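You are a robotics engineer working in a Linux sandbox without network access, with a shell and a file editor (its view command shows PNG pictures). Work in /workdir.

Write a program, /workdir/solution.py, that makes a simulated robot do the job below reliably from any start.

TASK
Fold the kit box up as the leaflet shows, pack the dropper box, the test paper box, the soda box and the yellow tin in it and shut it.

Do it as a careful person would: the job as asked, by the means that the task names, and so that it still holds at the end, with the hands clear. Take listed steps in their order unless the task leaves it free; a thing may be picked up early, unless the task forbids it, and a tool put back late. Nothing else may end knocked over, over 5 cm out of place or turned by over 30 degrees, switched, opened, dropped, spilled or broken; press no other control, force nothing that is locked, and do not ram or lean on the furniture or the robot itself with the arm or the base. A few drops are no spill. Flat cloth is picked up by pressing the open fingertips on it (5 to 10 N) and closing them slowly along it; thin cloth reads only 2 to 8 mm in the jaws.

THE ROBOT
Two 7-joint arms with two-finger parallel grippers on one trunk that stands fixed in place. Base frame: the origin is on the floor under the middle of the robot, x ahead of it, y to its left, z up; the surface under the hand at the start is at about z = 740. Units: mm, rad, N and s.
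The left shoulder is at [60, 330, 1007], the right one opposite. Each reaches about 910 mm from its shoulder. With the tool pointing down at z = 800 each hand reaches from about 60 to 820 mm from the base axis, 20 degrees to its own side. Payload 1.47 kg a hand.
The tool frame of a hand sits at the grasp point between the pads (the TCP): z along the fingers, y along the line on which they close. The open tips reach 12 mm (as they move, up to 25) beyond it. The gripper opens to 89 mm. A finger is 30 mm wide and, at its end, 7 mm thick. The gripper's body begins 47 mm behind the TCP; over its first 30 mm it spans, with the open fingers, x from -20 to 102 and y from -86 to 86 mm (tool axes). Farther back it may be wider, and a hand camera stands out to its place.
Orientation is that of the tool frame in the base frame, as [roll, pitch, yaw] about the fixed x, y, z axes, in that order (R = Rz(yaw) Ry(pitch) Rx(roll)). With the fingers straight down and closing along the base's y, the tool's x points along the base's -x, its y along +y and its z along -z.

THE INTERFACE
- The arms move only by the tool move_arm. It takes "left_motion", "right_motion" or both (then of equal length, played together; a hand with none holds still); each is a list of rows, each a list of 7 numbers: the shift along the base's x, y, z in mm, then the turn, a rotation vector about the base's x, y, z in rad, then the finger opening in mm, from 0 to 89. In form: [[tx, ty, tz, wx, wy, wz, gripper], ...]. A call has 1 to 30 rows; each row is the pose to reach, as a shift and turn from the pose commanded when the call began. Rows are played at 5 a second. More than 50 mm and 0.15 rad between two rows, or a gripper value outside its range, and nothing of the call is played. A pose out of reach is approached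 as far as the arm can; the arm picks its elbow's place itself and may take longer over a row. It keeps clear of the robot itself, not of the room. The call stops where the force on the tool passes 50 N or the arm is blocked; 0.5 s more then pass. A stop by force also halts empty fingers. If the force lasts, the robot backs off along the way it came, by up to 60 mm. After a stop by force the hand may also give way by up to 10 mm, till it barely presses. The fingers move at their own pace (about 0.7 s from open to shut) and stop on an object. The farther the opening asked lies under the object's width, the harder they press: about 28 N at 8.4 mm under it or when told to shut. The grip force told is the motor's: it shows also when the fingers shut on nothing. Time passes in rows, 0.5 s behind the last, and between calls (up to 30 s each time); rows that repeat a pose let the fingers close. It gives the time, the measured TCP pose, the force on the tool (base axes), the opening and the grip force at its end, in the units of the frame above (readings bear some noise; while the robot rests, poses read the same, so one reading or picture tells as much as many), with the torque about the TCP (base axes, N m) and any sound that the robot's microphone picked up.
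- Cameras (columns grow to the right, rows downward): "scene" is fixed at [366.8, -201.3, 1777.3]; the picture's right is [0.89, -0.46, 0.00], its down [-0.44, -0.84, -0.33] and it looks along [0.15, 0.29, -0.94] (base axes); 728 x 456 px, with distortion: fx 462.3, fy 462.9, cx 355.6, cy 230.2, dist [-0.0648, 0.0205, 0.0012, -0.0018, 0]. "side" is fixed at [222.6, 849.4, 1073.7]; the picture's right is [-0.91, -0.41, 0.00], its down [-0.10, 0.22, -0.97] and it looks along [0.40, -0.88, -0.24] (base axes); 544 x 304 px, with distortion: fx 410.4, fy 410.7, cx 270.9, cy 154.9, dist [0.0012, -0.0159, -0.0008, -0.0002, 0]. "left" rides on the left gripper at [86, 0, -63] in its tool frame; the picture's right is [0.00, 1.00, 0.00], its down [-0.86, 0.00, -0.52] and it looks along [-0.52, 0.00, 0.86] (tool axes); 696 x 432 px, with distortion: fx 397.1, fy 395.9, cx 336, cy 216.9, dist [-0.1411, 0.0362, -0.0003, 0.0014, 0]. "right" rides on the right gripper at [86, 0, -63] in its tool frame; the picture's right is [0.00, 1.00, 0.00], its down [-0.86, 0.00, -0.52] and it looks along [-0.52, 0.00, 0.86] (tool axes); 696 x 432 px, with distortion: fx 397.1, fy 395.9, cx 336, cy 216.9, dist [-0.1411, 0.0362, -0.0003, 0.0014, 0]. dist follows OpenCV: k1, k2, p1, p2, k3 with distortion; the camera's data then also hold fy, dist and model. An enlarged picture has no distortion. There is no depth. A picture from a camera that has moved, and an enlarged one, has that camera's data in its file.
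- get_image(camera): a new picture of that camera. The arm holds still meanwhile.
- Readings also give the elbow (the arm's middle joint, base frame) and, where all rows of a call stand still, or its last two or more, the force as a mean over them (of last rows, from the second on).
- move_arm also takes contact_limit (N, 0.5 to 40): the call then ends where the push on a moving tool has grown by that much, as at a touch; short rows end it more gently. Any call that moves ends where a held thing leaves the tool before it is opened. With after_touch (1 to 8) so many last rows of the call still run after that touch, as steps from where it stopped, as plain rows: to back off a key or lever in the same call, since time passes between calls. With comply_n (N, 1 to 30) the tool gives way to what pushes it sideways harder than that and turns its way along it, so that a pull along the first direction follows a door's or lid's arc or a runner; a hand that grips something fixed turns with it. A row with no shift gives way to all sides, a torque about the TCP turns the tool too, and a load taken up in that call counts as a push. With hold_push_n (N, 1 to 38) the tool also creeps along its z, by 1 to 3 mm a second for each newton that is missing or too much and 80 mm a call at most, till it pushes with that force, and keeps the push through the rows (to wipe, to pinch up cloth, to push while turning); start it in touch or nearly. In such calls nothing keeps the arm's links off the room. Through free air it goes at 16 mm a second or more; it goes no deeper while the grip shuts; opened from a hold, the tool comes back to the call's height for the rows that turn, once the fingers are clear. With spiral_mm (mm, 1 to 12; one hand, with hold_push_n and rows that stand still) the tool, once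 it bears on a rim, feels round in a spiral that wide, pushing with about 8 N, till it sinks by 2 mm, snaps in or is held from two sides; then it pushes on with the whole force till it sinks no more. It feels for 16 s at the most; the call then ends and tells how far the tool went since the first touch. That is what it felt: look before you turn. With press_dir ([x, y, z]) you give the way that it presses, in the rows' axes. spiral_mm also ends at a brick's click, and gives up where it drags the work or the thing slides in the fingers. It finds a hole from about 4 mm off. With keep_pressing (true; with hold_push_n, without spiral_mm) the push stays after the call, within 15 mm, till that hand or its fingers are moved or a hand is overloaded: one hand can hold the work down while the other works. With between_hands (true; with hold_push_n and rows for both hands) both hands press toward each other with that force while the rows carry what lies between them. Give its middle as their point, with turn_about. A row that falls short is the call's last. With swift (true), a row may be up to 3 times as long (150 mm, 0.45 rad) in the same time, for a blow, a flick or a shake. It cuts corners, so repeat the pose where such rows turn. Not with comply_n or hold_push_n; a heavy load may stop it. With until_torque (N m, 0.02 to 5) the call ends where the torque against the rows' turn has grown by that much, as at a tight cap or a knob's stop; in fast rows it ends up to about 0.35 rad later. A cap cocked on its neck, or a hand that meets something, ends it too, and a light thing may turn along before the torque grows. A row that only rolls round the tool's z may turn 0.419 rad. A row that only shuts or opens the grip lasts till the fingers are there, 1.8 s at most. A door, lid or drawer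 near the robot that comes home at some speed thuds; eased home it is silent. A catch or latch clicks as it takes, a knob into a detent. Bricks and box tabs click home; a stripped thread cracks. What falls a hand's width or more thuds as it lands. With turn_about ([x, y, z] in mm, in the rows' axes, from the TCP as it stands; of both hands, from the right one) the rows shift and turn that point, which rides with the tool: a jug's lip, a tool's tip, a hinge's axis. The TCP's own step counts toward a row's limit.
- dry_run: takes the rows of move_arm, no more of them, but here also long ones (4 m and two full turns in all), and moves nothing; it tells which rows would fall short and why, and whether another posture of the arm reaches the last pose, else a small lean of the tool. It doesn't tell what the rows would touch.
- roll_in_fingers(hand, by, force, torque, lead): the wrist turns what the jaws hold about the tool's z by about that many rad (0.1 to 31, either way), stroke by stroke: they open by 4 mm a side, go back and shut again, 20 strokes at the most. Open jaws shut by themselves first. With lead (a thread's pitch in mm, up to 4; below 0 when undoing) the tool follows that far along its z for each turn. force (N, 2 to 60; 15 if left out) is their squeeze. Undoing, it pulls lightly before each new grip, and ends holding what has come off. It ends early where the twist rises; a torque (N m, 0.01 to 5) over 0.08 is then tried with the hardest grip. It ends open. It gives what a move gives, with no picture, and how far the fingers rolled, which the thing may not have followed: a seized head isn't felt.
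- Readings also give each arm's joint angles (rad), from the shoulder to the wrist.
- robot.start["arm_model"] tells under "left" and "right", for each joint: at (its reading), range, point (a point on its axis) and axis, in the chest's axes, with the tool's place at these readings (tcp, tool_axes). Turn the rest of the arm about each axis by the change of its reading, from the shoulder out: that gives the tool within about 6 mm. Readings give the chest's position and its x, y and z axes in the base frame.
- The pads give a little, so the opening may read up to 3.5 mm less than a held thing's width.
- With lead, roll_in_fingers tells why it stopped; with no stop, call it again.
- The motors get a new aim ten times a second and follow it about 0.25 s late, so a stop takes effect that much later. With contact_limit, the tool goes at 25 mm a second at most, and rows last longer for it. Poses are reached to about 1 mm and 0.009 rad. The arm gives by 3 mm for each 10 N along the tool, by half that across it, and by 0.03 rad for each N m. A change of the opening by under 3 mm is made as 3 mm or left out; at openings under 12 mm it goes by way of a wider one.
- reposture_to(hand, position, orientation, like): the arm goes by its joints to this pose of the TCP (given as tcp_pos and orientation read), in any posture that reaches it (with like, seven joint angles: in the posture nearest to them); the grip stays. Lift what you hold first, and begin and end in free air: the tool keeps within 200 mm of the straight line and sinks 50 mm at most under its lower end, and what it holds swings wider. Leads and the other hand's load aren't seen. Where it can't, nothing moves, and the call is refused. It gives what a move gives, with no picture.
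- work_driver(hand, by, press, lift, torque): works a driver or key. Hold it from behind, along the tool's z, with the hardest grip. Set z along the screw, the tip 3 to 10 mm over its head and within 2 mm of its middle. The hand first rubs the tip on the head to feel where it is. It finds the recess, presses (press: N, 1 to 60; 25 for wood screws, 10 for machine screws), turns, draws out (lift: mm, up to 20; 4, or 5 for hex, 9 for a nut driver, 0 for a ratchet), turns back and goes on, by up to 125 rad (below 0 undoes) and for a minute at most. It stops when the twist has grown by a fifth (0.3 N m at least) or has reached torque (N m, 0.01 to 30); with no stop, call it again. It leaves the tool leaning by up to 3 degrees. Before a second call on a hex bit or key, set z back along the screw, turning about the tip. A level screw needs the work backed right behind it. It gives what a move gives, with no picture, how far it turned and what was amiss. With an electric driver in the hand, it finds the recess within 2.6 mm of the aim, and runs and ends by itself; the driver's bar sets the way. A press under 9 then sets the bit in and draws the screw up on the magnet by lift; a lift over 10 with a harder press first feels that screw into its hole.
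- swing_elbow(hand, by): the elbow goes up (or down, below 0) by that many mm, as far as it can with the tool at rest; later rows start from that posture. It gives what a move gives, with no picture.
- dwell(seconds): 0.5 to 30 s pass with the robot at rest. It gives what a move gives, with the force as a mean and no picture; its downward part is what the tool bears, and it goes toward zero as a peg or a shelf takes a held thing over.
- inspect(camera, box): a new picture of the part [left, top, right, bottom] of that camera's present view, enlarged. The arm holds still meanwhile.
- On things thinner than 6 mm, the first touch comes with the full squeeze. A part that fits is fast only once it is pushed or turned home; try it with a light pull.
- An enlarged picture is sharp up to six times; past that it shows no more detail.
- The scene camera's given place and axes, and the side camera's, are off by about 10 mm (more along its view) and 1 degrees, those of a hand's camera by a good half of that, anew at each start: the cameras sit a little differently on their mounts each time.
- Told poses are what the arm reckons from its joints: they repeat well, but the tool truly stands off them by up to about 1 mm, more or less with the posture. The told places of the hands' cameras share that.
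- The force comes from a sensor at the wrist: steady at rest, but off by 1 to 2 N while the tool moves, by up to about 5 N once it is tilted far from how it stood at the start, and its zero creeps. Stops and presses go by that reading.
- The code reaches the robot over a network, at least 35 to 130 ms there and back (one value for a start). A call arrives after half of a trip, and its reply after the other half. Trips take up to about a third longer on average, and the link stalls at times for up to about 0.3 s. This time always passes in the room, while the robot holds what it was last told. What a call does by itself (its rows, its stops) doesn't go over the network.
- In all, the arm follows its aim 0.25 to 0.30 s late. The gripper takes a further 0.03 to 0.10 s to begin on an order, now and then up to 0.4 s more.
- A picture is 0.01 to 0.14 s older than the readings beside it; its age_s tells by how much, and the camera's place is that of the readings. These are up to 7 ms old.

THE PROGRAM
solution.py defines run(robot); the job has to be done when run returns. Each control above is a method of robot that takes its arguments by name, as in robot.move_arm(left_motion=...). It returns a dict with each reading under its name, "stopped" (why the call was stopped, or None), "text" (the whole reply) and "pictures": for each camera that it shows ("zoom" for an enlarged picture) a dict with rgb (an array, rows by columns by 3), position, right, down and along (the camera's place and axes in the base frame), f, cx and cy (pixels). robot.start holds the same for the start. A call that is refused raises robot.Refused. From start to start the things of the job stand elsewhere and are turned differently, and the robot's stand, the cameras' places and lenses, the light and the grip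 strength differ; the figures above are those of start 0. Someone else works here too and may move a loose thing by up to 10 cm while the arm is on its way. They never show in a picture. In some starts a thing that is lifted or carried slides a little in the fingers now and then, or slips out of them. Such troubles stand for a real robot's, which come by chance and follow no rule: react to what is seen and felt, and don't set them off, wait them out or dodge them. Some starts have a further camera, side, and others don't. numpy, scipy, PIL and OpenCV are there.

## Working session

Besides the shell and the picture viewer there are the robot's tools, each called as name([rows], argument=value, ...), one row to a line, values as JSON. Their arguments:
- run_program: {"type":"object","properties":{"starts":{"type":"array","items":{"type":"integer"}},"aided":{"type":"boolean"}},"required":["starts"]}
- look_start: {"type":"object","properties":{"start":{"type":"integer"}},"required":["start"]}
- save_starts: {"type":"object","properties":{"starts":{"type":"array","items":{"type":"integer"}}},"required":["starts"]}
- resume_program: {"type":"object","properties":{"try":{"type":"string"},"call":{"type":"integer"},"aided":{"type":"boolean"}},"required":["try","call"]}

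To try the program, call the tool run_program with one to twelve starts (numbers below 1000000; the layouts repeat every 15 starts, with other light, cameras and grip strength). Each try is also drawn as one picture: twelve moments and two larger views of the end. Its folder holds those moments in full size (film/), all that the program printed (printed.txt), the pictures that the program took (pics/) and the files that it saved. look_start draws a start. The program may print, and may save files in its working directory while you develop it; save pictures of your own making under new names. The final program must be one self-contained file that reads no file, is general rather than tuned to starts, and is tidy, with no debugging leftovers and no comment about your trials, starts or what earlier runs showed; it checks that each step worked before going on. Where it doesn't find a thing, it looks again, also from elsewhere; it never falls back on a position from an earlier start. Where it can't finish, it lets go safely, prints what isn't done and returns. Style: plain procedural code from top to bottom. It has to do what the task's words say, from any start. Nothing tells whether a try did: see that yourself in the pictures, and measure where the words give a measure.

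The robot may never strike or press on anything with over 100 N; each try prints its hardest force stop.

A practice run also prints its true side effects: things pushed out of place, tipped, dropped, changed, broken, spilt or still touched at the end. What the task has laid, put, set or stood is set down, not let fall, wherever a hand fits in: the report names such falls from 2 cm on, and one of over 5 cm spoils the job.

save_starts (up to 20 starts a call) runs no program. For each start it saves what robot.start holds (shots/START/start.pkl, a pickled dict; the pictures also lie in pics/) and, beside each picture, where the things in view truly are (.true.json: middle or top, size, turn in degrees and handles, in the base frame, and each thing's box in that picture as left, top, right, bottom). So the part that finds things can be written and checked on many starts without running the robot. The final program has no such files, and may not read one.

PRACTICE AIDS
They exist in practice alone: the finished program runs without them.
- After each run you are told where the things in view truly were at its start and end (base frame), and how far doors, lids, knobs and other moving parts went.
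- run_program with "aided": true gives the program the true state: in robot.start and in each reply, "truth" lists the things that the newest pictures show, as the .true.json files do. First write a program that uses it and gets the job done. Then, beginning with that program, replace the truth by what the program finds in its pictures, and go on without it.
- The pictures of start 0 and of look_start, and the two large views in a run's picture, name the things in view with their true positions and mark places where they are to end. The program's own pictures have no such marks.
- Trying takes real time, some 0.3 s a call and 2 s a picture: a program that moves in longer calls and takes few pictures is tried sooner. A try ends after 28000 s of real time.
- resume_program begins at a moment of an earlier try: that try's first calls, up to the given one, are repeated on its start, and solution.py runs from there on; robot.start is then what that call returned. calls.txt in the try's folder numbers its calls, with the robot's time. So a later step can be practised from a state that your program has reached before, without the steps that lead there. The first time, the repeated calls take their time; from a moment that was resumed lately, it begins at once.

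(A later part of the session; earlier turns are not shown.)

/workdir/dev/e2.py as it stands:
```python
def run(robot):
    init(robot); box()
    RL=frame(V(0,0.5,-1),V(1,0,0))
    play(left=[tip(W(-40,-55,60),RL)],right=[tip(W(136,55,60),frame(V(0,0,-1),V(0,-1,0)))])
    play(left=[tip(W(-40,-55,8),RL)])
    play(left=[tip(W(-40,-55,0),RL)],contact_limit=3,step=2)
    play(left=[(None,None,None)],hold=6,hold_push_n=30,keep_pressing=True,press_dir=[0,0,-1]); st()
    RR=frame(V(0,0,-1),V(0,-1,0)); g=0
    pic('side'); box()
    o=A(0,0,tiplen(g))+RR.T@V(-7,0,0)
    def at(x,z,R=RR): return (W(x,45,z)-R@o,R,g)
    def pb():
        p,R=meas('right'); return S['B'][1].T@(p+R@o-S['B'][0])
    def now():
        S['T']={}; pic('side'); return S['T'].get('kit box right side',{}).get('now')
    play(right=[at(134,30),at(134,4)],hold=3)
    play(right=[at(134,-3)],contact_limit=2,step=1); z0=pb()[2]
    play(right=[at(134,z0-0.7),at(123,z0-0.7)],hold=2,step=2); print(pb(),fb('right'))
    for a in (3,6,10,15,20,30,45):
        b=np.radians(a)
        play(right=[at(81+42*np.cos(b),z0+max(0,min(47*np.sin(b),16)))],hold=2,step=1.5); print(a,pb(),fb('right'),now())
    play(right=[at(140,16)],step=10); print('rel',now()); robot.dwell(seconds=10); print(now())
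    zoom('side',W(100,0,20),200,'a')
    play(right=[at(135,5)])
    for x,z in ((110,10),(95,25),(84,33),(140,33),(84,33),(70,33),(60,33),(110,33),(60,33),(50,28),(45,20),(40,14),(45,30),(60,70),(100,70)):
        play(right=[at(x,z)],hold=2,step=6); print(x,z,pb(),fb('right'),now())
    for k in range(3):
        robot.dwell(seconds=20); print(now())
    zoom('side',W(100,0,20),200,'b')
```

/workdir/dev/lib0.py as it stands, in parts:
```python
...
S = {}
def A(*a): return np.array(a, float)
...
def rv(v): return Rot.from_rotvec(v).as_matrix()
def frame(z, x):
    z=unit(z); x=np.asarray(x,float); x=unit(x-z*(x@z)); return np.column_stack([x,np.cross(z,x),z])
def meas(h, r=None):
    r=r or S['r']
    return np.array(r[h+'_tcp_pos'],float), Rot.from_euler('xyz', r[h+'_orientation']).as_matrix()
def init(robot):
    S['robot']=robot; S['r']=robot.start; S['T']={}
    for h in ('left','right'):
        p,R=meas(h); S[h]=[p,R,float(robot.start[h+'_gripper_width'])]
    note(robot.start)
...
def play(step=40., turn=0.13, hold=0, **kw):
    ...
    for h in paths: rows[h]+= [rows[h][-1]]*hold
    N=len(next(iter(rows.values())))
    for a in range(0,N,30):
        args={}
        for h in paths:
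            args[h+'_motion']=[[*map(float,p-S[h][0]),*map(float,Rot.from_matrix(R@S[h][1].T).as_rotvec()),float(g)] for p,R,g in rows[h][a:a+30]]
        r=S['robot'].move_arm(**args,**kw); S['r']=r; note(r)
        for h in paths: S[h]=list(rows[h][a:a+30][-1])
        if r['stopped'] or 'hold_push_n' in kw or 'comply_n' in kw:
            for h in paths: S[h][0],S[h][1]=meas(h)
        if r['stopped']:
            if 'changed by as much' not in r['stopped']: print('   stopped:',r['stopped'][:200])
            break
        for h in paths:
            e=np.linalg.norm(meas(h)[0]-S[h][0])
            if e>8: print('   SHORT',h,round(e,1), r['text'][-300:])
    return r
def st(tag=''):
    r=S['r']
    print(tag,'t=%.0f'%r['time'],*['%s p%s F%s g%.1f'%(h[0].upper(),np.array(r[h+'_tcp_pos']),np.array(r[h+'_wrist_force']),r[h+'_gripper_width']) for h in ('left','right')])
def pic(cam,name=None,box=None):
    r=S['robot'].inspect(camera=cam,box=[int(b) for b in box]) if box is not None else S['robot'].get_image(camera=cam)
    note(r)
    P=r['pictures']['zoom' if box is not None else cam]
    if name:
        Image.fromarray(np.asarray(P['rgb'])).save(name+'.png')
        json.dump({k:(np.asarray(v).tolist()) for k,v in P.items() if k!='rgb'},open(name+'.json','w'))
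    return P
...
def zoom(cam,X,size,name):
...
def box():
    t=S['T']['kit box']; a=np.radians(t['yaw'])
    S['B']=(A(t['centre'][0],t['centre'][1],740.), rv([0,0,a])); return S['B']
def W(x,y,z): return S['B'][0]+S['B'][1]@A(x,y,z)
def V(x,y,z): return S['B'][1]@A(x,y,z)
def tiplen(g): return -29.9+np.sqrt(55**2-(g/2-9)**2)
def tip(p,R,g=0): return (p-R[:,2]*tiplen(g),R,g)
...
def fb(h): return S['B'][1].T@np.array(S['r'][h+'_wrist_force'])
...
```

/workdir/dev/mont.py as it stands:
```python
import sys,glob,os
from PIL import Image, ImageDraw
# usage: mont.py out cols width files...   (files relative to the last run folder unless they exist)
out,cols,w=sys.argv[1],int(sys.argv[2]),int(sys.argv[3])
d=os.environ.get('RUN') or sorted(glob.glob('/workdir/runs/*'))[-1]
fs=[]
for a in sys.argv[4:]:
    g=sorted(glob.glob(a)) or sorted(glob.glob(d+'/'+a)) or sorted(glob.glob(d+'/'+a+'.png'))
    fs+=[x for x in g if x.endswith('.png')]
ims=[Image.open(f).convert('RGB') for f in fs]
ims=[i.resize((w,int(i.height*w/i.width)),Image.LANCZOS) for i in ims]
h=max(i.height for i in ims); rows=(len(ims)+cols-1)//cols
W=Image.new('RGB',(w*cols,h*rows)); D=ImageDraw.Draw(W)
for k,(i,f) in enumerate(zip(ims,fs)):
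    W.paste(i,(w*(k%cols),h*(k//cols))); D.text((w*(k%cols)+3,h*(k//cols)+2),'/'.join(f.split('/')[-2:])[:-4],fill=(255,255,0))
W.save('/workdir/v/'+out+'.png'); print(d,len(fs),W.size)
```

run_program(starts=[4], aided=true)

```text
start 4: the program ran to its end; ended at 139 s after 66 calls; force stops 0; side effects: kit box is still touched; picture: runs/008_start4/film.png
truly, at the start (base frame, mm): kit box middle [606.0, 70.0, 741.0], turned 174.0 degrees; dropper box middle [648.0, -390.0, 750.0], turned 141.0 degrees; kit box inside top [606.0, 68.0, 743.0], turned 174.0 degrees; test paper box middle [811.0, 211.0, 749.0], turned -107.0 degrees; soda box middle [786.0, -47.0, 750.0], turned 138.0 degrees; yellow tin middle [492.0, 278.0, 749.0], turned -19.0 degrees; kit box right lid wing middle [486.0, -138.0, 741.0], turned to 0.0 degrees (shut 90.0, open 0.0); kit box right back ear middle [489.0, -28.0, 741.0], turned to 0.0 degrees (shut 90.0, open 0.0); kit box lid middle [582.0, -145.0, 741.0], turned to 0.0 degrees (shut 90.0, open 0.0); kit box lid flap middle [571.0, -246.0, 741.0], turned to 0.0 degrees (shut 90.0, open 0.0); kit box right front ear middle [513.0, 193.0, 741.0], turned to -0.0 degrees (shut 90.0, open 0.0); kit box back wall middle [593.0, -40.0, 741.0], turned to -0.0 degrees (shut 90.0, open 0.0); kit box right side middle [501.0, 81.0, 741.0], turned to 0.0 degrees (shut 90.0, open 0.0); kit box left lid wing middle [676.0, -159.0, 741.0], turned to 0.0 degrees (shut 90.0, open 0.0); kit box wall top middle [621.0, 207.0, 741.0], turned to -0.0 degrees (shut 90.0, open 0.0); kit box front wall middle [618.0, 180.0, 741.0], turned to -0.0 degrees (shut 90.0, open 0.0)
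truly, at the end (base frame, mm): kit box middle [611.0, 67.0, 741.0], turned 174.0 degrees; dropper box middle [648.0, -390.0, 750.0], turned 141.0 degrees; kit box inside top [611.0, 65.0, 743.0], turned 174.0 degrees; test paper box middle [811.0, 211.0, 749.0], turned -107.0 degrees; soda box middle [786.0, -47.0, 750.0], turned 138.0 degrees; yellow tin middle [492.0, 278.0, 749.0], turned -19.0 degrees; kit box front wall middle [623.0, 177.0, 742.0], turned to 0.1 degrees (shut 90.0, open 0.0); kit box left front ear middle [728.0, 167.0, 742.0], turned to 0.0 degrees (shut 90.0, open 0.0); kit box wall top middle [626.0, 204.0, 742.0], turned to -0.0 degrees (shut 90.0, open 0.0); kit box left side middle [716.0, 55.0, 741.0], turned to 0.1 degrees (shut 90.0, open 0.0); kit box right side middle [506.0, 79.0, 742.0], turned to 0.4 degrees (shut 90.0, open 0.0); kit box inner wall middle [629.0, 231.0, 742.0], turned to -0.0 degrees (shut 90.0, open 0.0); kit box right back ear middle [494.0, -31.0, 742.0], turned to 0.0 degrees (shut 90.0, open 0.0); kit box right front ear middle [518.0, 190.0, 742.0], turned to -0.0 degrees (shut 90.0, open 0.0); kit box back wall middle [599.0, -43.0, 741.0], turned to 0.0 degrees (shut 90.0, open 0.0); kit box left back ear middle [704.0, -54.0, 742.0], turned to 0.0 degrees (shut 90.0, open 0.0)
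truly, parts that move: kit box right lid wing turns from 90 (shut) to 0 (open) degrees: 0 at the start, 0 to 0 on the way, 0 at the end; kit box right back ear turns from 90 (shut) to 0 (open) degrees: 0 at the start, 0 to 0 on the way, 0 at the end; kit box lid turns from 90 (shut) to 0 (open) degrees: 0 at the start, 0 to 0 on the way, 0 at the end; kit box lid flap turns from 90 (shut) to 0 (open) degrees: 0 at the start, 0 to 0 on the way, 0 at the end; kit box right front ear turns from 90 (shut) to 0 (open) degrees: -0 at the start, -0 to -0 on the way, -0 at the end; kit box back wall turns from 90 (shut) to 0 (open) degrees: -0 at the start, -0 to -0 on the way, 0 at the end; kit box right side turns from 90 (shut) to 0 (open) degrees: 0 at the start, 0 to 5.5 on the way, 0.4 at the end; kit box left lid wing turns from 90 (shut) to 0 (open) degrees: 0 at the start, 0 to 0 on the way, 0 at the end
 t=9 L p[655.1 130.5 765.3] F[-9.3  5.9 30.4] g0.0 R p[463.7  29.1 824.3] F[-0.2  0.2 -0.4] g0.0
[127.3  44.5  -0.1] [7.4 3.5 5.3]
3 [126.2  45.1   0.9] [ 4.4  0.8 -0.4] 0.8
6 [125.9  45.5   2.2] [ 3.4  1.2 -1.1] 2.7
10 [125.5  45.1   4.8] [ 3.8  1.3 -1.6] 5.5
15 [121.7  44.2  12.2] [-0.1  0.2  0.1] 0.5
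20 [120.5  44.3  15.7] [-0.2  0.3  0.1] 0.5
30 [117.5  44.4  15.8] [-0.3  0.2  0. ] 0.5
45 [110.7  44.8  16.4] [-0.1  0.2  0. ] 0.5
rel 0.5
0.5
110 10 [110.6  44.3   9.5] [0.1 0.2 0. ] 0.5
95 25 [95.1 44.1 24.7] [0.2 0.  0.1] 0.5
84 33 [84.1 44.4 32.8] [0.1 0.  0.1] 0.5
140 33 [139.9  44.6  32.6] [-0.   0.1  0.3] 0.5
84 33 [84.4 44.4 33.1] [ 0.  -0.1  0.3] 0.5
70 33 [70.6 44.6 33.3] [ 0.1  0.  -0.1] 0.5
60 33 [60.3 44.9 32.5] [ 0.  -0.1  0.1] 0.5
110 33 [110.3  44.5  33.1] [-0.   0.1  0. ] 0.5
60 33 [60.2 44.4 32.5] [-0.5 -0.1 -0.1] 0.5
50 28 [50.  44.5 27.9] [0.  0.  0.2] 0.5
45 20 [45.4 44.5 19.6] [-0.3 -0.2  0. ] 0.5
40 14 [40.1 44.6 14. ] [-0.1 -0.1 -0.2] 0.5
45 30 [44.7 44.7 30.3] [-0.3  0.3  0. ] 0.5
60 70 [60.2 44.4 70.1] [-0.3  0.1 -0.2] 0.5
100 70 [100.1  44.3  70. ] [-0.2  0.2  0. ] 0.5
0.5
0.4
0.4
```

```bash
cd /workdir; python3 - <<'E'
s=open('dev/e2.py').read()
s=s.replace("at(123,z0-0.7)]","at(117,z0-0.7)]").replace("81+42*np.cos(b)","81+36*np.cos(b)+(4 if a>25 else 0)")
open('dev/e2.py','w').write(s)
E
cat dev/lib0.py dev/e2.py > solution.py
```

```text
(no output)
```

run_program(starts=[4], aided=true)

```text
start 4: the program ran to its end; ended at 138 s after 66 calls; force stops 0; side effects: kit box is still touched; picture: runs/009_start4/film.png
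truly, at the start (base frame, mm): kit box middle [606.0, 70.0, 741.0], turned 174.0 degrees; dropper box middle [648.0, -390.0, 750.0], turned 141.0 degrees; kit box inside top [606.0, 68.0, 743.0], turned 174.0 degrees; test paper box middle [811.0, 211.0, 749.0], turned -107.0 degrees; soda box middle [786.0, -47.0, 750.0], turned 138.0 degrees; yellow tin middle [492.0, 278.0, 749.0], turned -19.0 degrees; kit box right lid wing middle [486.0, -138.0, 741.0], turned to 0.0 degrees (shut 90.0, open 0.0); kit box right back ear middle [489.0, -28.0, 741.0], turned to 0.0 degrees (shut 90.0, open 0.0); kit box lid middle [582.0, -145.0, 741.0], turned to 0.0 degrees (shut 90.0, open 0.0); kit box lid flap middle [571.0, -246.0, 741.0], turned to 0.0 degrees (shut 90.0, open 0.0); kit box right front ear middle [513.0, 193.0, 741.0], turned to -0.0 degrees (shut 90.0, open 0.0); kit box back wall middle [593.0, -40.0, 741.0], turned to -0.0 degrees (shut 90.0, open 0.0); kit box right side middle [501.0, 81.0, 741.0], turned to 0.0 degrees (shut 90.0, open 0.0); kit box left lid wing middle [676.0, -159.0, 741.0], turned to 0.0 degrees (shut 90.0, open 0.0); kit box wall top middle [621.0, 207.0, 741.0], turned to -0.0 degrees (shut 90.0, open 0.0); kit box front wall middle [618.0, 180.0, 741.0], turned to -0.0 degrees (shut 90.0, open 0.0)
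truly, at the end (base frame, mm): kit box middle [613.0, 68.0, 741.0], turned 174.0 degrees; dropper box middle [648.0, -390.0, 750.0], turned 141.0 degrees; kit box inside top [613.0, 66.0, 743.0], turned 174.0 degrees; test paper box middle [811.0, 211.0, 749.0], turned -107.0 degrees; soda box middle [786.0, -47.0, 750.0], turned 138.0 degrees; yellow tin middle [492.0, 278.0, 749.0], turned -19.0 degrees; kit box front wall middle [624.0, 178.0, 742.0], turned to 0.1 degrees (shut 90.0, open 0.0); kit box left front ear middle [729.0, 169.0, 742.0], turned to 0.1 degrees (shut 90.0, open 0.0); kit box wall top middle [627.0, 205.0, 742.0], turned to -0.0 degrees (shut 90.0, open 0.0); kit box left side middle [718.0, 57.0, 742.0], turned to 0.1 degrees (shut 90.0, open 0.0); kit box right side middle [508.0, 78.0, 741.0], turned to 0.0 degrees (shut 90.0, open 0.0); kit box inner wall middle [629.0, 232.0, 742.0], turned to -0.0 degrees (shut 90.0, open 0.0); kit box right back ear middle [498.0, -32.0, 742.0], turned to 0.0 degrees (shut 90.0, open 0.0); kit box right front ear middle [519.0, 190.0, 742.0], turned to 0.0 degrees (shut 90.0, open 0.0); kit box back wall middle [602.0, -43.0, 741.0], turned to 0.0 degrees (shut 90.0, open 0.0); kit box left back ear middle [707.0, -52.0, 742.0], turned to 0.0 degrees (shut 90.0, open 0.0)
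truly, parts that move: kit box right lid wing turns from 90 (shut) to 0 (open) degrees: 0 at the start, 0 to 0 on the way, 0 at the end; kit box right back ear turns from 90 (shut) to 0 (open) degrees: 0 at the start, 0 to 0 on the way, 0 at the end; kit box lid turns from 90 (shut) to 0 (open) degrees: 0 at the start, 0 to 0 on the way, 0 at the end; kit box lid flap turns from 90 (shut) to 0 (open) degrees: 0 at the start, 0 to 0 on the way, 0 at the end; kit box right front ear turns from 90 (shut) to 0 (open) degrees: -0 at the start, -0 to -0 on the way, 0 at the end; kit box back wall turns from 90 (shut) to 0 (open) degrees: -0 at the start, -0 to -0 on the way, 0 at the end; kit box right side turns from 90 (shut) to 0 (open) degrees: 0 at the start, 0 to 9.1 on the way, 0 at the end; kit box left lid wing turns from 90 (shut) to 0 (open) degrees: 0 at the start, 0 to 0 on the way, 0 at the end
 t=9 L p[654.6 130.4 765.4] F[-8.9  5.6 30.5] g0.0 R p[464.4  29.2 824.4] F[ 0.1 -0.3 -0.1] g0.0
[124.5  44.8  -0.2] [13.8  5.7  8.4]
3 [123.7  45.    0. ] [11.   3.3  2.1] 0.1
6 [123.2  45.6   0.9] [ 8.9  2.8 -0.6] 1.4
10 [122.8  46.    3.9] [ 8.3  2.4 -0.9] 4.9
15 [122.1  46.2   7.5] [ 7.6  2.  -1.8] 9.1
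20 [114.7  45.6  15.6] [0.1 0.1 0. ] -0.0
30 [116.3  45.   15.9] [-0.4  0.2  0.3] -0.0
45 [110.5  45.1  16.2] [ 0.  -0.2  0.1] 0.0
rel 0.0
0.0
110 10 [110.2  45.2   9.6] [-0.1 -0.2  0. ] 0.0
95 25 [94.9 44.9 24.7] [-0.   0.2  0. ] 0.0
84 33 [83.7 45.1 32.7] [-0.2 -0.2  0.3] 0.0
140 33 [140.2  44.7  32.4] [ 0.  -0.1  0.2] 0.0
84 33 [84.3 44.7 32. ] [-0.3  0.2  0. ] 0.0
70 33 [70.3 45.2 32.6] [-0.1 -0.   0. ] 0.0
60 33 [60.1 45.4 32.3] [ 0.3 -0.1 -0.2] 0.0
110 33 [110.3  44.8  32.6] [0. 0. 0.] 0.0
60 33 [60.4 45.4 32.3] [0.  0.  0.1] 0.0
50 28 [50.7 44.9 27.4] [-0.1  0.2  0. ] 0.0
45 20 [45.  45.1 19.4] [-0.2 -0.1  0. ] 0.0
40 14 [39.9 44.7 13.6] [-0.1 -0.   0.4] 0.0
45 30 [45.4 44.5 29.4] [-0.4  0.2 -0.2] 0.0
60 70 [60.2 45.2 70. ] [-0.2 -0.   0. ] 0.0
100 70 [100.3  45.1  69.3] [-0.1 -0.1  0.2] 0.0
0.0
0.0
0.0
```

```bash
cd /workdir; python3 - <<'E'
s=open('dev/lib0.py').read()
s=s.replace("if r['stopped'] or 'hold_push_n' in kw or 'comply_n' in kw:","if r['stopped']:")
s+='''
def rebase(h):
    S[h][0],S[h][1]=meas(h)
def now(n,cam='side'):
    S['T']={}; pic(cam); return S['T'].get('kit box '+n,{}).get('now')
def tq(h): return np.round(S['B'][1].T@np.array(S['r'][h+'_ft_torque']),2).tolist()
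'''
open('dev/lib0.py','w').write(s)
E
cat > dev/e3.py <<'E'
def run(robot):
    init(robot); box(); h='right'
    out=V(1,0,0); up=A(0,0,1); ax=np.cross(out,up)
    R0=frame(V(0,0,-1),V(0,-1,0)); s=np.sign(R0[:,1]@out)
    def pose(xa,za,lean,g):
        R=rv(ax*np.radians(lean))@R0
        return (W(xa,20,za)-R@A(0,-s*g/2,tiplen(g)),R,g)
    def show(tag,n=True):
        p,R=meas(h); g=S['r'][h+'_gripper_width']
        f=lambda k:S['B'][1].T@(p+R@A(0,k*s*g/2,tiplen(g))-S['B'][0])
        print(tag,'A',f(-1),'B',f(1),'g',g,S['r'][h+'_gripper_force'],fb(h),tq(h),now('right side') if n else '')
    play(right=[pose(70,60,-3,64),pose(70,8,-3,64)],hold=2)
    play(right=[pose(70,-2,-3,64)],contact_limit=3,step=1.5); show('touch',0)
    S[h]=list(pose(70,3,-3,64))
    P=dict(hold_push_n=25,press_dir=[0,0,-1],keep_pressing=True)
    play(right=[pose(70,3,-3,64)],hold=5,**P); show('press',0); print(S['r']['text'][-250:])
    play(right=[pose(74,3,-3,56)],hold=4,**P); show('close')
    play(right=[pose(75.5,3,-3,53)],hold=4,**P); show('close')
    zoom('side',W(100,20,20),140,'a0')
    for a,g in ((2,53),(7,53),(12,50),(17,50),(22,50),(30,47),(38,47)):
        play(right=[pose(75.5+(53-g)/2,3+7*np.sin(np.radians(a)),a,g)],hold=1,turn=0.05,**P); show(a)
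    zoom('side',W(100,20,20),140,'a1')
    for a,g in ((30,42),(22,36),(14,27),(7,16),(0,6)):
        play(right=[pose(78,3+7*np.sin(np.radians(a)),a,g)],hold=2,turn=0.05,**P); show(a)
    zoom('side',W(100,20,20),140,'a2')
    rebase(h)
    play(right=[pose(68,10,0,60)],hold=3); show('open')
    robot.dwell(seconds=20); show('wait')
    zoom('side',W(100,20,20),140,'a3')
E
cat dev/lib0.py dev/e3.py > solution.py
```

```text
(no output)
```

run_program(starts=[4], aided=true)

```text
start 4: the program ran to its end; ended at 56 s after 40 calls; force stops 0; side effects: kit box right side is still touched; picture: runs/010_start4/film.png
truly, at the start (base frame, mm): kit box middle [606.0, 70.0, 741.0], turned 174.0 degrees; dropper box middle [648.0, -390.0, 750.0], turned 141.0 degrees; kit box inside top [606.0, 68.0, 743.0], turned 174.0 degrees; test paper box middle [811.0, 211.0, 749.0], turned -107.0 degrees; soda box middle [786.0, -47.0, 750.0], turned 138.0 degrees; yellow tin middle [492.0, 278.0, 749.0], turned -19.0 degrees; kit box right lid wing middle [486.0, -138.0, 741.0], turned to 0.0 degrees (shut 90.0, open 0.0); kit box right back ear middle [489.0, -28.0, 741.0], turned to 0.0 degrees (shut 90.0, open 0.0); kit box lid middle [582.0, -145.0, 741.0], turned to 0.0 degrees (shut 90.0, open 0.0); kit box lid flap middle [571.0, -246.0, 741.0], turned to 0.0 degrees (shut 90.0, open 0.0); kit box right front ear middle [513.0, 193.0, 741.0], turned to -0.0 degrees (shut 90.0, open 0.0); kit box back wall middle [593.0, -40.0, 741.0], turned to -0.0 degrees (shut 90.0, open 0.0); kit box right side middle [501.0, 81.0, 741.0], turned to 0.0 degrees (shut 90.0, open 0.0); kit box left lid wing middle [676.0, -159.0, 741.0], turned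 to 0.0 degrees (shut 90.0, open 0.0); kit box wall top middle [621.0, 207.0, 741.0], turned to -0.0 degrees (shut 90.0, open 0.0); kit box front wall middle [618.0, 180.0, 741.0], turned to -0.0 degrees (shut 90.0, open 0.0)
truly, at the end (base frame, mm): kit box middle [644.0, 72.0, 742.0], turned 174.0 degrees; dropper box middle [648.0, -390.0, 750.0], turned 141.0 degrees; kit box inside top [644.0, 71.0, 744.0], turned 174.0 degrees; test paper box middle [811.0, 211.0, 749.0], turned -107.0 degrees; soda box middle [791.0, -48.0, 750.0], turned 139.0 degrees; yellow tin middle [492.0, 278.0, 749.0], turned -19.0 degrees; kit box right side middle [539.0, 83.0, 741.0], turned to 0.5 degrees (shut 90.0, open 0.0); kit box right back ear middle [528.0, -26.0, 742.0], turned to 1.3 degrees (shut 90.0, open 0.0); kit box right front ear middle [551.0, 195.0, 742.0], turned to 0.2 degrees (shut 90.0, open 0.0); kit box back wall middle [633.0, -38.0, 742.0], turned to 0.1 degrees (shut 90.0, open 0.0); kit box right lid wing middle [526.0, -136.0, 742.0], turned to 0.3 degrees (shut 90.0, open 0.0); kit box front wall middle [656.0, 183.0, 742.0], turned to 0.2 degrees (shut 90.0, open 0.0); kit box wall top middle [659.0, 210.0, 742.0], turned to -0.0 degrees (shut 90.0, open 0.0); kit box lid middle [622.0, -143.0, 742.0], turned to -0.0 degrees (shut 90.0, open 0.0); kit box inner wall middle [662.0, 237.0, 742.0], turned to -0.0 degrees (shut 90.0, open 0.0); kit box left side middle [749.0, 61.0, 743.0], turned to 0.2 degrees (shut 90.0, open 0.0)
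truly, parts that move: kit box right lid wing turns from 90 (shut) to 0 (open) degrees: 0 at the start, 0 to 0.3 on the way, 0.3 at the end; kit box right back ear turns from 90 (shut) to 0 (open) degrees: 0 at the start, 0 to 1.9 on the way, 1.3 at the end; kit box lid turns from 90 (shut) to 0 (open) degrees: 0 at the start, -0.3 to 0 on the way, -0 at the end; kit box lid flap turns from 90 (shut) to 0 (open) degrees: 0 at the start, 0 to 0 on the way, 0 at the end; kit box right front ear turns from 90 (shut) to 0 (open) degrees: -0 at the start, -0 to 0.2 on the way, 0.2 at the end; kit box back wall turns from 90 (shut) to 0 (open) degrees: -0 at the start, -0 to 0.5 on the way, 0.1 at the end; kit box right side turns from 90 (shut) to 0 (open) degrees: 0 at the start, 0 to 14.2 on the way, 0.5 at the end; kit box left lid wing turns from 90 (shut) to 0 (open) degrees: 0 at the start, 0 to 0 on the way, 0 at the end
-1.129]
right_elbow: [271.0, -138.1, 1091.1]
right joints allow a turn about the tool's z of: [4.189, -2.094]
chest position: [-0.6, -0.1, 1007.1]
chest axes: [[1.0, 0.0, 0.0007], [0.0, 1.0, 0.0001], [-0.0007, -0.0001, 1.0]]
30 A [ 71.4  14.5 -16.7] B [117.3  14.8   7.1] g 51.7 6.2 [ 7.8  4.  26.3] [0.11, 1.1, -0.11] 5.5
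   stopped: stopped in row 4 (right hand): the held thing left the tool; the commanded pose is now the measured one
38 A [ 65.3   8.7 -10.8] B [105.7   9.2  15.8] g 48.4 0.0 [-0.9 -0.7  3.2] [-0.03, 0.05, -0.05] 2.8
   SHORT right 14.8 3.1
right_gripper_force: 0.4
right_joint angles: [0.78, 1.136, -0.44, 0.934, 0.682, 1.616, -1.119]
right_elbow: [279.1, -144.9, 1087.0]
right joints allow a turn about the tool's z of: [4.189, -2.094]
chest position: [-0.0, 0.0, 1007.1]
chest axes: [[1.0, 0.0, 0.0], [0.0, 1.0, 0.0], [0.0, 0.0, 1.0]]
30 A [77.3 21.2 -8.5] B [114.5  21.3  13.2] g 43.1 0.4 [-2.   0.2  5.1] [-0.01, 0.12, -0.02] 1.6
   SHORT right 17.5 er_force: 7.1
right_joint angles: [0.883, 1.031, -0.478, 1.152, 0.66, 1.429, -1.15]
right_elbow: [254.0, -133.0, 1117.1]
right joints allow a turn about the tool's z of: [4.363, -2.443]
chest position: [-0.4, -0.1, 1007.1]
chest axes: [[1.0, 0.0, 0.0005], [0.0, 1.0, 0.0001], [-0.0005, -0.0001, 1.0]]
22 A [ 77.2  20.3 -12.5] B [113.9  20.4   3.4] g 40.0 7.1 [ 5.   5.  25.7] [0.11, -0.64, -0.05] 0.6
   SHORT right 10.3 per_force: 7.5
right_joint angles: [1.0, 0.927, -0.527, 1.347, 0.63, 1.239, -1.152]
right_elbow: [224.0, -123.9, 1146.0]
right joints allow a turn about the tool's z of: [4.363, -2.618]
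chest position: [-0.5, -0.1, 1006.8]
chest axes: [[1.0, 0.0, 0.0006], [0.0, 1.0, 0.0001], [-0.0006, -0.0001, 1.0]]
14 A [80.  17.9 -5.4] B [108.9  18.    2.4] g 29.9 7.5 [ 9.4  3.2 25.9] [0.12, -0.67, -0.05] 0.7
7 A [81.3 15.6 -0.6] B [99.8 15.6  2.1] g 18.7 5.1 [ 9.9  1.3 26.2] [0.16, -0.55, -0.05] 0.8
0 A [81.1 15.1  2.1] B [88.4 15.1  2.2] g 7.3 2.2 [ 9.  -0.6 25.2] [0.13, -0.37, -0.14] 0.6
   SHORT right 11.3 ht_gripper_force: 1.4
right_joint angles: [1.23, 0.789, -0.62, 1.689, 0.571, 0.846, -1.101]
right_elbow: [167.9, -116.0, 1183.1]
right joints allow a turn about the tool's z of: [4.363, -2.793]
chest position: [0.0, -0.0, 1006.8]
chest axes: [[1.0, 0.0, 0.0001], [0.0, 1.0, 0.0], [-0.0001, 0.0, 1.0]]
open A [65.6 23.9 -0. ] B [126.3  23.8  -0.5] g 60.7 1.4 [-0.4 -3.2  6.8] [-0.07, 0.01, -0.04] 0.5
wait A [65.6 23.9 -0. ] B [126.3  23.8  -0.5] g 60.7 1.4 [-0.4 -3.2  6.8] [-0.07, 0.01, -0.04] 0.5
```

```bash
cd /workdir; d=$(ls -d runs/* | tail -1); head -9 $d/printed.txt | cut -c1-300; python3 dev/mont.py m 2 500 a0 a1 a2 a3
```

```text
touch A [69.7 20.2  3.6] B [133.6  20.1   0.4] g 64.0 0.6 [0.1 0.2 0.5] [-0.04, -0.04, 0.0] 
press A [66.8 20.1  2.5] B [134.3  20.1   0.1] g 67.5 9.3 [ 6.5  7.2 24.5] [0.17, -0.75, 0.07] 
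709, 1.709, 0.649, 0.838, -1.131]
right_elbow: [152.0, -104.9, 1177.8]
right joints allow a turn about the tool's z of: [4.363, -2.793]
chest position: [-0.6, -0.2, 1006.9]
chest axes: [[1.0, 0.0, 0.0005], [0.0, 1.0, 0.0002], [-0.0005, -0.0002, 1.0]]
close A [70.4 19.4  2.7] B [131.1  19.5   0.2] g 60.7 13.0 [ 7.9  7.7 25.2] [0.19, -0.59, 0.05] 0.1
close A [72.7 19.   2.6] B [130.8  19.1   0.2] g 58.1 14.2 [ 8.7  6.5 24.9] [0.29, -0.5, 0.06] 0.2
/workdir/runs/010_start4 4 (1000, 564)
```

View /workdir/v/m.png

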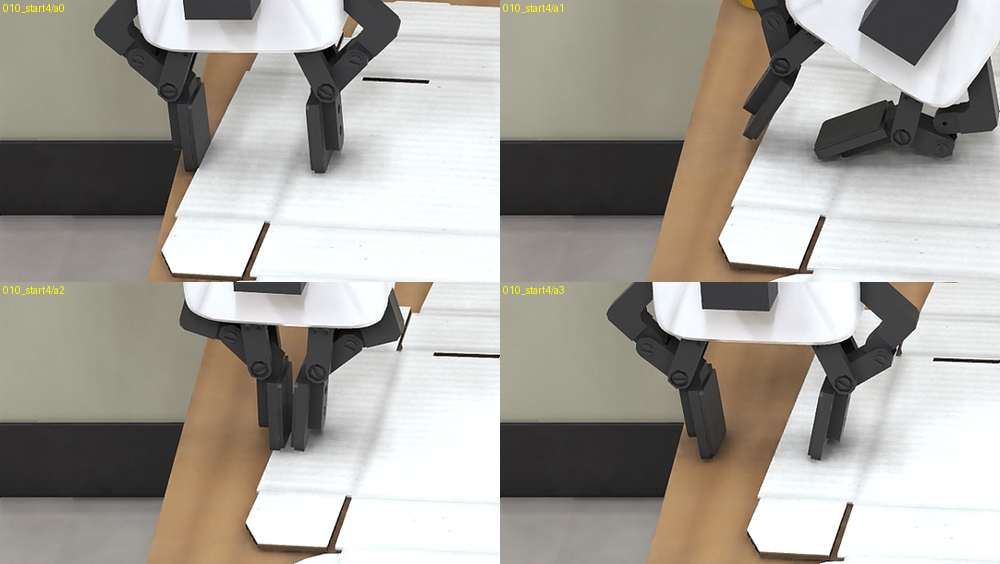

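```bash
cd /workdir; d=$(ls -d runs/* | tail -1); grep -E "^[0-9]+ A" $d/printed.txt | head -6| cut -c1-200; sed -i "s/if e>8: print('   SHORT',h,round(e,1), r\['text'\]\[-300:\])/if e>14: print('   SHORT',h,round(e,1))/" dev/lib0.py
```

```text
2 A [68.7 16.7  1.9] B [126.8  16.7   2.1] g 58.1 14.6 [ 5.1  4.  22.7] [0.1, 0.59, 0.0] 2.5
7 A [66.2 16.6  0.8] B [126.6  16.6   6.4] g 60.7 19.3 [ 4.2  3.7 24. ] [0.13, 0.65, -0.01] 7.4
12 A [68.3 16.2  2.1] B [125.   16.2  12. ] g 57.6 20.2 [ 6.1  3.5 26.5] [0.18, 0.64, -0.08] 14.1
17 A [ 74.2  18.  -10.9] B [126.2  17.9   4.7] g 54.3 6.7 [ 2.2 -1.6  7.9] [0.02, 0.0, -0.05] 2.2
22 A [ 73.2  17.8 -19.2] B [126.2  17.9   2.5] g 57.2 12.4 [ 6.4  4.  20.5] [0.13, -0.47, -0.03] 0.9
30 A [ 71.4  14.5 -16.7] B [117.3  14.8   7.1] g 51.7 6.2 [ 7.8  4.  26.3] [0.11, 1.1, -0.11] 5.5
```

```bash
cd /workdir; cat > dev/e2.py <<'E'
def run(robot):
    init(robot); box()
    RL=frame(V(0.35,0.45,-1),V(-1,-1,0)*-1)
    RL=frame(V(0.3,0.5,-1),V(1,0,0))
    RR=frame(V(0,-0.25,-1),V(0,-1,0)); g=0
    RL=frame(V(0.3,0.5,-1),V(0.3,-1,0))
    play(left=[tip(W(15,-25,60),RL)],right=[tip(W(143,15,60),RR)])
    play(left=[tip(W(15,-25,14),RL)])
    play(left=[tip(W(15,-25,0),RL)],contact_limit=3,step=2)
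    play(left=[(None,None,None)],hold=6,hold_push_n=35,keep_pressing=True,press_dir=[0,0,-1]); st()
    pic('side'); box()
    o=A(0,0,tiplen(g))+RR.T@V(-7,0,0)
    def at(x,z,R=RR): return (W(x,15,z)-R@o,R,g)
    def pb():
        p,R=meas('right'); return S['B'][1].T@(p+R@o-S['B'][0])
    play(right=[at(134,30),at(134,7)],hold=3)
    play(right=[at(134,-3)],contact_limit=2,step=1); z0=pb()[2]; print(z0)
    play(right=[at(134,z0-0.7),at(115,z0-0.7)],hold=2,step=3); print(pb(),fb('right'))
    for a in (5,10,15,20,25,30,37,45):
        b=np.radians(a); r=35+a/15
        play(right=[at(81+r*np.cos(b),z0+(r+4)*np.sin(b))],hold=1,step=3); print(a,pb(),fb('right'),now('right side'),S['T']['kit box']['centre'])
    zoom('side',W(100,0,20),200,'a')
    play(right=[at(145,35)],step=10); print('rel',now('right side')); robot.dwell(seconds=10); print(now('right side'))
E
cat dev/lib0.py dev/e2.py > solution.py
```

```text
(no output)
```

run_program(starts=[4], aided=true)

```text
start 4: the program ran to its end; ended at 42 s after 30 calls; force stops 0; side effects: none; picture: runs/011_start4/film.png
truly, at the start (base frame, mm): kit box middle [606.0, 70.0, 741.0], turned 174.0 degrees; dropper box middle [648.0, -390.0, 750.0], turned 141.0 degrees; kit box inside top [606.0, 68.0, 743.0], turned 174.0 degrees; test paper box middle [811.0, 211.0, 749.0], turned -107.0 degrees; soda box middle [786.0, -47.0, 750.0], turned 138.0 degrees; yellow tin middle [492.0, 278.0, 749.0], turned -19.0 degrees; kit box right lid wing middle [486.0, -138.0, 741.0], turned to 0.0 degrees (shut 90.0, open 0.0); kit box right back ear middle [489.0, -28.0, 741.0], turned to 0.0 degrees (shut 90.0, open 0.0); kit box lid middle [582.0, -145.0, 741.0], turned to 0.0 degrees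 (shut 90.0, open 0.0); kit box lid flap middle [571.0, -246.0, 741.0], turned to 0.0 degrees (shut 90.0, open 0.0); kit box right front ear middle [513.0, 193.0, 741.0], turned to -0.0 degrees (shut 90.0, open 0.0); kit box back wall middle [593.0, -40.0, 741.0], turned to -0.0 degrees (shut 90.0, open 0.0); kit box right side middle [501.0, 81.0, 741.0], turned to 0.0 degrees (shut 90.0, open 0.0); kit box left lid wing middle [676.0, -159.0, 741.0], turned to 0.0 degrees (shut 90.0, open 0.0); kit box wall top middle [621.0, 207.0, 741.0], turned to -0.0 degrees (shut 90.0, open 0.0); kit box front wall middle [618.0, 180.0, 741.0], turned to -0.0 degrees (shut 90.0, open 0.0)
truly, at the end (base frame, mm): kit box middle [606.0, 70.0, 741.0], turned 174.0 degrees; dropper box middle [648.0, -390.0, 750.0], turned 141.0 degrees; kit box inside top [606.0, 68.0, 743.0], turned 174.0 degrees; test paper box middle [811.0, 211.0, 749.0], turned -107.0 degrees; soda box middle [786.0, -47.0, 750.0], turned 138.0 degrees; yellow tin middle [492.0, 278.0, 749.0], turned -19.0 degrees; kit box right back ear middle [489.0, -28.0, 741.0], turned to 0.0 degrees (shut 90.0, open 0.0); kit box right side middle [501.0, 81.0, 741.0], turned to 0.0 degrees (shut 90.0, open 0.0); kit box right front ear middle [513.0, 193.0, 741.0], turned to -0.0 degrees (shut 90.0, open 0.0); kit box front wall middle [618.0, 180.0, 741.0], turned to -0.0 degrees (shut 90.0, open 0.0); kit box wall top middle [621.0, 207.0, 741.0], turned to -0.0 degrees (shut 90.0, open 0.0); kit box inner wall middle [624.0, 234.0, 741.0], turned to 0.0 degrees (shut 90.0, open 0.0); kit box back wall middle [593.0, -40.0, 741.0], turned to -0.0 degrees (shut 90.0, open 0.0); kit box right lid wing middle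 [486.0, -138.0, 741.0], turned to 0.0 degrees (shut 90.0, open 0.0); kit box left front ear middle [723.0, 170.0, 741.0], turned to -0.0 degrees (shut 90.0, open 0.0); kit box left side middle [711.0, 58.0, 741.0], turned to 0.0 degrees (shut 90.0, open 0.0)
truly, parts that move: kit box right lid wing turns from 90 (shut) to 0 (open) degrees: 0 at the start, 0 to 0 on the way, 0 at the end; kit box right back ear turns from 90 (shut) to 0 (open) degrees: 0 at the start, 0 to 0 on the way, 0 at the end; kit box lid turns from 90 (shut) to 0 (open) degrees: 0 at the start, 0 to 0 on the way, 0 at the end; kit box lid flap turns from 90 (shut) to 0 (open) degrees: 0 at the start, 0 to 0 on the way, 0 at the end; kit box right front ear turns from 90 (shut) to 0 (open) degrees: -0 at the start, -0 to -0 on the way, -0 at the end; kit box back wall turns from 90 (shut) to 0 (open) degrees: -0 at the start, -0 to -0 on the way, -0 at the end; kit box right side turns from 90 (shut) to 0 (open) degrees: 0 at the start, 0 to 0 on the way, 0 at the end; kit box left lid wing turns from 90 (shut) to 0 (open) degrees: 0 at the start, 0 to 0 on the way, 0 at the end
   SHORT left 80.7
   SHORT right 62.4
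   SHORT left 110.3
   SHORT left 115.1
   SHORT left 112.6
 t=8 L p[550.9 137.6 856.9] F[0.3 0.4 0. ] g0.0 R p[456.3  17.1 864.1] F[-0.1 -0.3  0. ] g0.0
   SHORT right 62.5
   SHORT right 62.4
37.46420939813742
   SHORT right 62.2
[117.2  61.   77.2] [-0.1  0.1  0.3]
   SHORT right 62.7
5 [118.5  61.4  81.6] [0.2 0.2 0. ] 0.0 [606.0, 70.0, 741.0]
   SHORT right 62.6
10 [118.3  61.2  85.1] [ 0.3 -0.2 -0.1] 0.0 [606.0, 70.0, 741.0]
   SHORT right 62.5
15 [118.   61.5  88.1] [-0.3  0.2 -0.2] 0.0 [606.0, 70.0, 741.0]
   SHORT right 62.2
20 [117.1  61.1  91.6] [-0.1 -0.  -0.2] 0.0 [606.0, 70.0, 741.0]
   SHORT right 62.4
25 [116.9  61.2  95.2] [-0.   0.4 -0.1] 0.0 [606.0, 70.0, 741.0]
   SHORT right 62.9
30 [115.1  61.7  98.7] [-0.1 -0.1 -0.1] 0.0 [606.0, 70.0, 741.0]
   SHORT right 62.6
37 [113.1  61.3 103.1] [0.1 0.1 0.1] 0.0 [606.0, 70.0, 741.0]
   SHORT right 62.5
45 [109.9  61.1 108. ] [ 0.  -0.2  0. ] 0.0 [606.0, 70.0, 741.0]
   SHORT right 62.4
rel 0.0
0.0
```

```bash
cd /workdir; python3 dev/mont.py m 2 500 a film/08*
```

```text
/workdir/runs/011_start4 2 (1000, 312)
```

View /workdir/v/m.png

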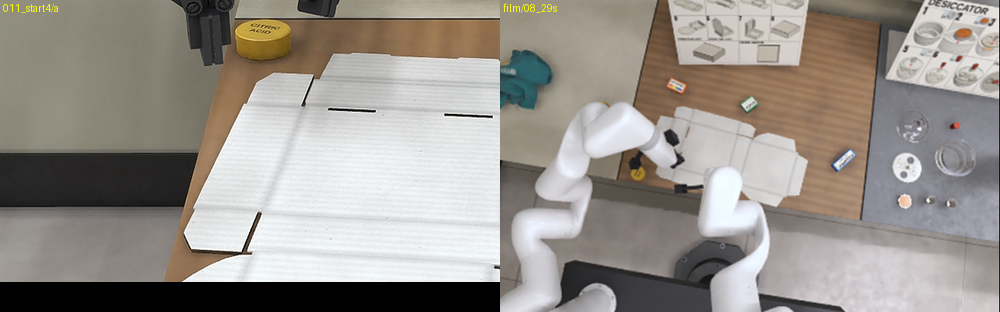

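```bash
cd /workdir; python3 - <<'E'
s=open('dev/lib0.py').read()
s=s.replace("if e>14: print('   SHORT',h,round(e,1))","if e>14: print('   SHORT',h,round(e,1),why(r))")
s+='''
def why(r): return r['text'].split('chest axes')[-1].split('\\n',1)[-1][:330] if '\\n' in r['text'].split('chest axes')[-1] else ''
def yawR(a,z=(0,0,-1)): return frame(z,[np.cos(np.radians(a)),np.sin(np.radians(a)),0])
'''
open('dev/lib0.py','w').write(s)
E
cat > dev/e4.py <<'E'
def run(robot):
    init(robot)
    def test(tag,aL,aR,zl=(0,0,-1),zr=(0,0,-1),dx=0):
        RL=yawR(aL,zl); RR=yawR(aR,zr)
        play(left=[tip(A(520+dx,170,900),RL)],right=[tip(A(520,-170,900),RR)])
        r=play(left=[tip(A(520+dx,0,900),RL)],right=[tip(A(520,0,900),RR)],step=15)
        tp=[meas(h)[0]+meas(h)[1][:,2]*tiplen(0) for h in ('left','right')]
        print(tag,*tp,'|',r['stopped'])
        for h in ('left','right'): rebase(h)
        play(left=[tip(A(520+dx,170,900),RL)],right=[tip(A(520,-170,900),RR)])
    test('side by side',180,180)
    test('lean',180,180,(0,-.4,-1),(0,.4,-1))
    test('cams out',270,90)
    test('cams 225',225,135,(0,-.4,-1),(0,.4,-1))
    r=robot.dry_run(left_motion=[[0,-300,0,0,0,0,0]]); print(r)
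    r=robot.dry_run(left_motion=[[500,0,0,0,0,0,0]]); print(r['text'])
    r=robot.dry_run(left_motion=[[0,0,0,0,0,-2.5,0]]); print(r['text'])
E
cat dev/lib0.py dev/e4.py > solution.py
```

```text
(no output)
```

run_program(starts=[4])

```text
start 4: the program ran to its end; ended at 32 s after 15 calls; force stops 1, the hardest at 55 N; side effects: none; picture: runs/012_start4/film.png
truly, at the start (base frame, mm): kit box middle [606.0, 70.0, 741.0], turned 174.0 degrees; dropper box middle [648.0, -390.0, 750.0], turned 141.0 degrees; kit box inside top [606.0, 68.0, 743.0], turned 174.0 degrees; test paper box middle [811.0, 211.0, 749.0], turned -107.0 degrees; soda box middle [786.0, -47.0, 750.0], turned 138.0 degrees; yellow tin middle [492.0, 278.0, 749.0], turned -19.0 degrees; kit box right lid wing middle [486.0, -138.0, 741.0], turned to 0.0 degrees (shut 90.0, open 0.0); kit box right back ear middle [489.0, -28.0, 741.0], turned to 0.0 degrees (shut 90.0, open 0.0); kit box lid middle [582.0, -145.0, 741.0], turned to 0.0 degrees (shut 90.0, open 0.0); kit box lid flap middle [571.0, -246.0, 741.0], turned to 0.0 degrees (shut 90.0, open 0.0); kit box right front ear middle [513.0, 193.0, 741.0], turned to -0.0 degrees (shut 90.0, open 0.0); kit box back wall middle [593.0, -40.0, 741.0], turned to -0.0 degrees (shut 90.0, open 0.0); kit box right side middle [501.0, 81.0, 741.0], turned to 0.0 degrees (shut 90.0, open 0.0); kit box left lid wing middle [676.0, -159.0, 741.0], turned to 0.0 degrees (shut 90.0, open 0.0); kit box wall top middle [621.0, 207.0, 741.0], turned to -0.0 degrees (shut 90.0, open 0.0); kit box front wall middle [618.0, 180.0, 741.0], turned to -0.0 degrees (shut 90.0, open 0.0)
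truly, at the end (base frame, mm): kit box middle [606.0, 70.0, 741.0], turned 174.0 degrees; dropper box middle [648.0, -390.0, 750.0], turned 141.0 degrees; kit box inside top [606.0, 68.0, 743.0], turned 174.0 degrees; test paper box middle [811.0, 211.0, 749.0], turned -107.0 degrees; soda box middle [786.0, -47.0, 750.0], turned 138.0 degrees; yellow tin middle [492.0, 278.0, 749.0], turned -19.0 degrees; kit box right lid wing middle [486.0, -138.0, 741.0], turned to 0.0 degrees (shut 90.0, open 0.0); kit box right front ear middle [513.0, 193.0, 741.0], turned to -0.0 degrees (shut 90.0, open 0.0); kit box lid middle [582.0, -145.0, 741.0], turned to 0.0 degrees (shut 90.0, open 0.0); kit box right side middle [501.0, 81.0, 741.0], turned to 0.0 degrees (shut 90.0, open 0.0); kit box lid flap middle [571.0, -246.0, 741.0], turned to 0.0 degrees (shut 90.0, open 0.0); kit box front wall middle [618.0, 180.0, 741.0], turned to -0.0 degrees (shut 90.0, open 0.0); kit box wall top middle [621.0, 207.0, 741.0], turned to -0.0 degrees (shut 90.0, open 0.0); kit box right back ear middle [489.0, -28.0, 741.0], turned to 0.0 degrees (shut 90.0, open 0.0); kit box inner wall middle [624.0, 234.0, 741.0], turned to 0.0 degrees (shut 90.0, open 0.0); kit box back wall middle [593.0, -40.0, 741.0], turned to -0.0 degrees (shut 90.0, open 0.0)
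truly, parts that move: kit box right lid wing turns from 90 (shut) to 0 (open) degrees: 0 at the start, 0 to 0 on the way, 0 at the end; kit box right back ear turns from 90 (shut) to 0 (open) degrees: 0 at the start, 0 to 0 on the way, 0 at the end; kit box lid turns from 90 (shut) to 0 (open) degrees: 0 at the start, 0 to 0 on the way, 0 at the end; kit box lid flap turns from 90 (shut) to 0 (open) degrees: 0 at the start, 0 to 0 on the way, 0 at the end; kit box right front ear turns from 90 (shut) to 0 (open) degrees: -0 at the start, -0 to -0 on the way, -0 at the end; kit box back wall turns from 90 (shut) to 0 (open) degrees: -0 at the start, -0 to -0 on the way, -0 at the end; kit box right side turns from 90 (shut) to 0 (open) degrees: 0 at the start, 0 to 0 on the way, 0 at the end; kit box left lid wing turns from 90 (shut) to 0 (open) degrees: 0 at the start, 0 to 0 on the way, 0 at the end
   SHORT left 54.8 
   SHORT right 47.8 
side by side [523.8  54.3 898.1] [523.4 -47.4 898.8] | None
   stopped: stopped in row 12 (right hand): the arm was blocked (hand on the other arm); the commanded pose is now the measured one
lean [535.2  18.8 892.5] [534.6 -22.4 890.2] | stopped in row 12 (right hand): the arm was blocked (hand on the other arm); the commanded pose is now the measured one
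   stopped: stopped in row 9 (right hand): the force on the tool passed its limit at 55 N (the readings are from after the stop) (hand on the other arm); the commanded pose is now the measured one
cams out [534.6  95.4 891.8] [534.4 -96.4 893. ] | stopped in row 9 (right hand): the force on the tool passed its limit at 55 N (the readings are from after the stop) (hand on the other arm); the commanded pose is now the measured one
   SHORT left 19.8 stops so far: 2, the hardest at 55 N
   SHORT right 25.2 stops so far: 2, the hardest at 55 N
cams 225 [525.6  18.  898.8] [533.2 -19.7 904.2] | None
   SHORT left 17.8 stops so far: 2, the hardest at 55 N
   SHORT right 23.2 stops so far: 2, the hardest at 55 N
{'stopped': None, 'text': 'every row is in reach', 'every row is in reach': '', 'pictures': {}}
left hand would fall short: row 1 (row 1: the arm is stretched; short by 256.0 mm and 0.0 rad; no clear posture reaches the last pose from here)
left hand would fall short: row 1 (row 1: joint 7 at its end (1 is at the shoulder); short by 1.0 mm and 0.559 rad; another posture of the arm reaches the last pose)
```

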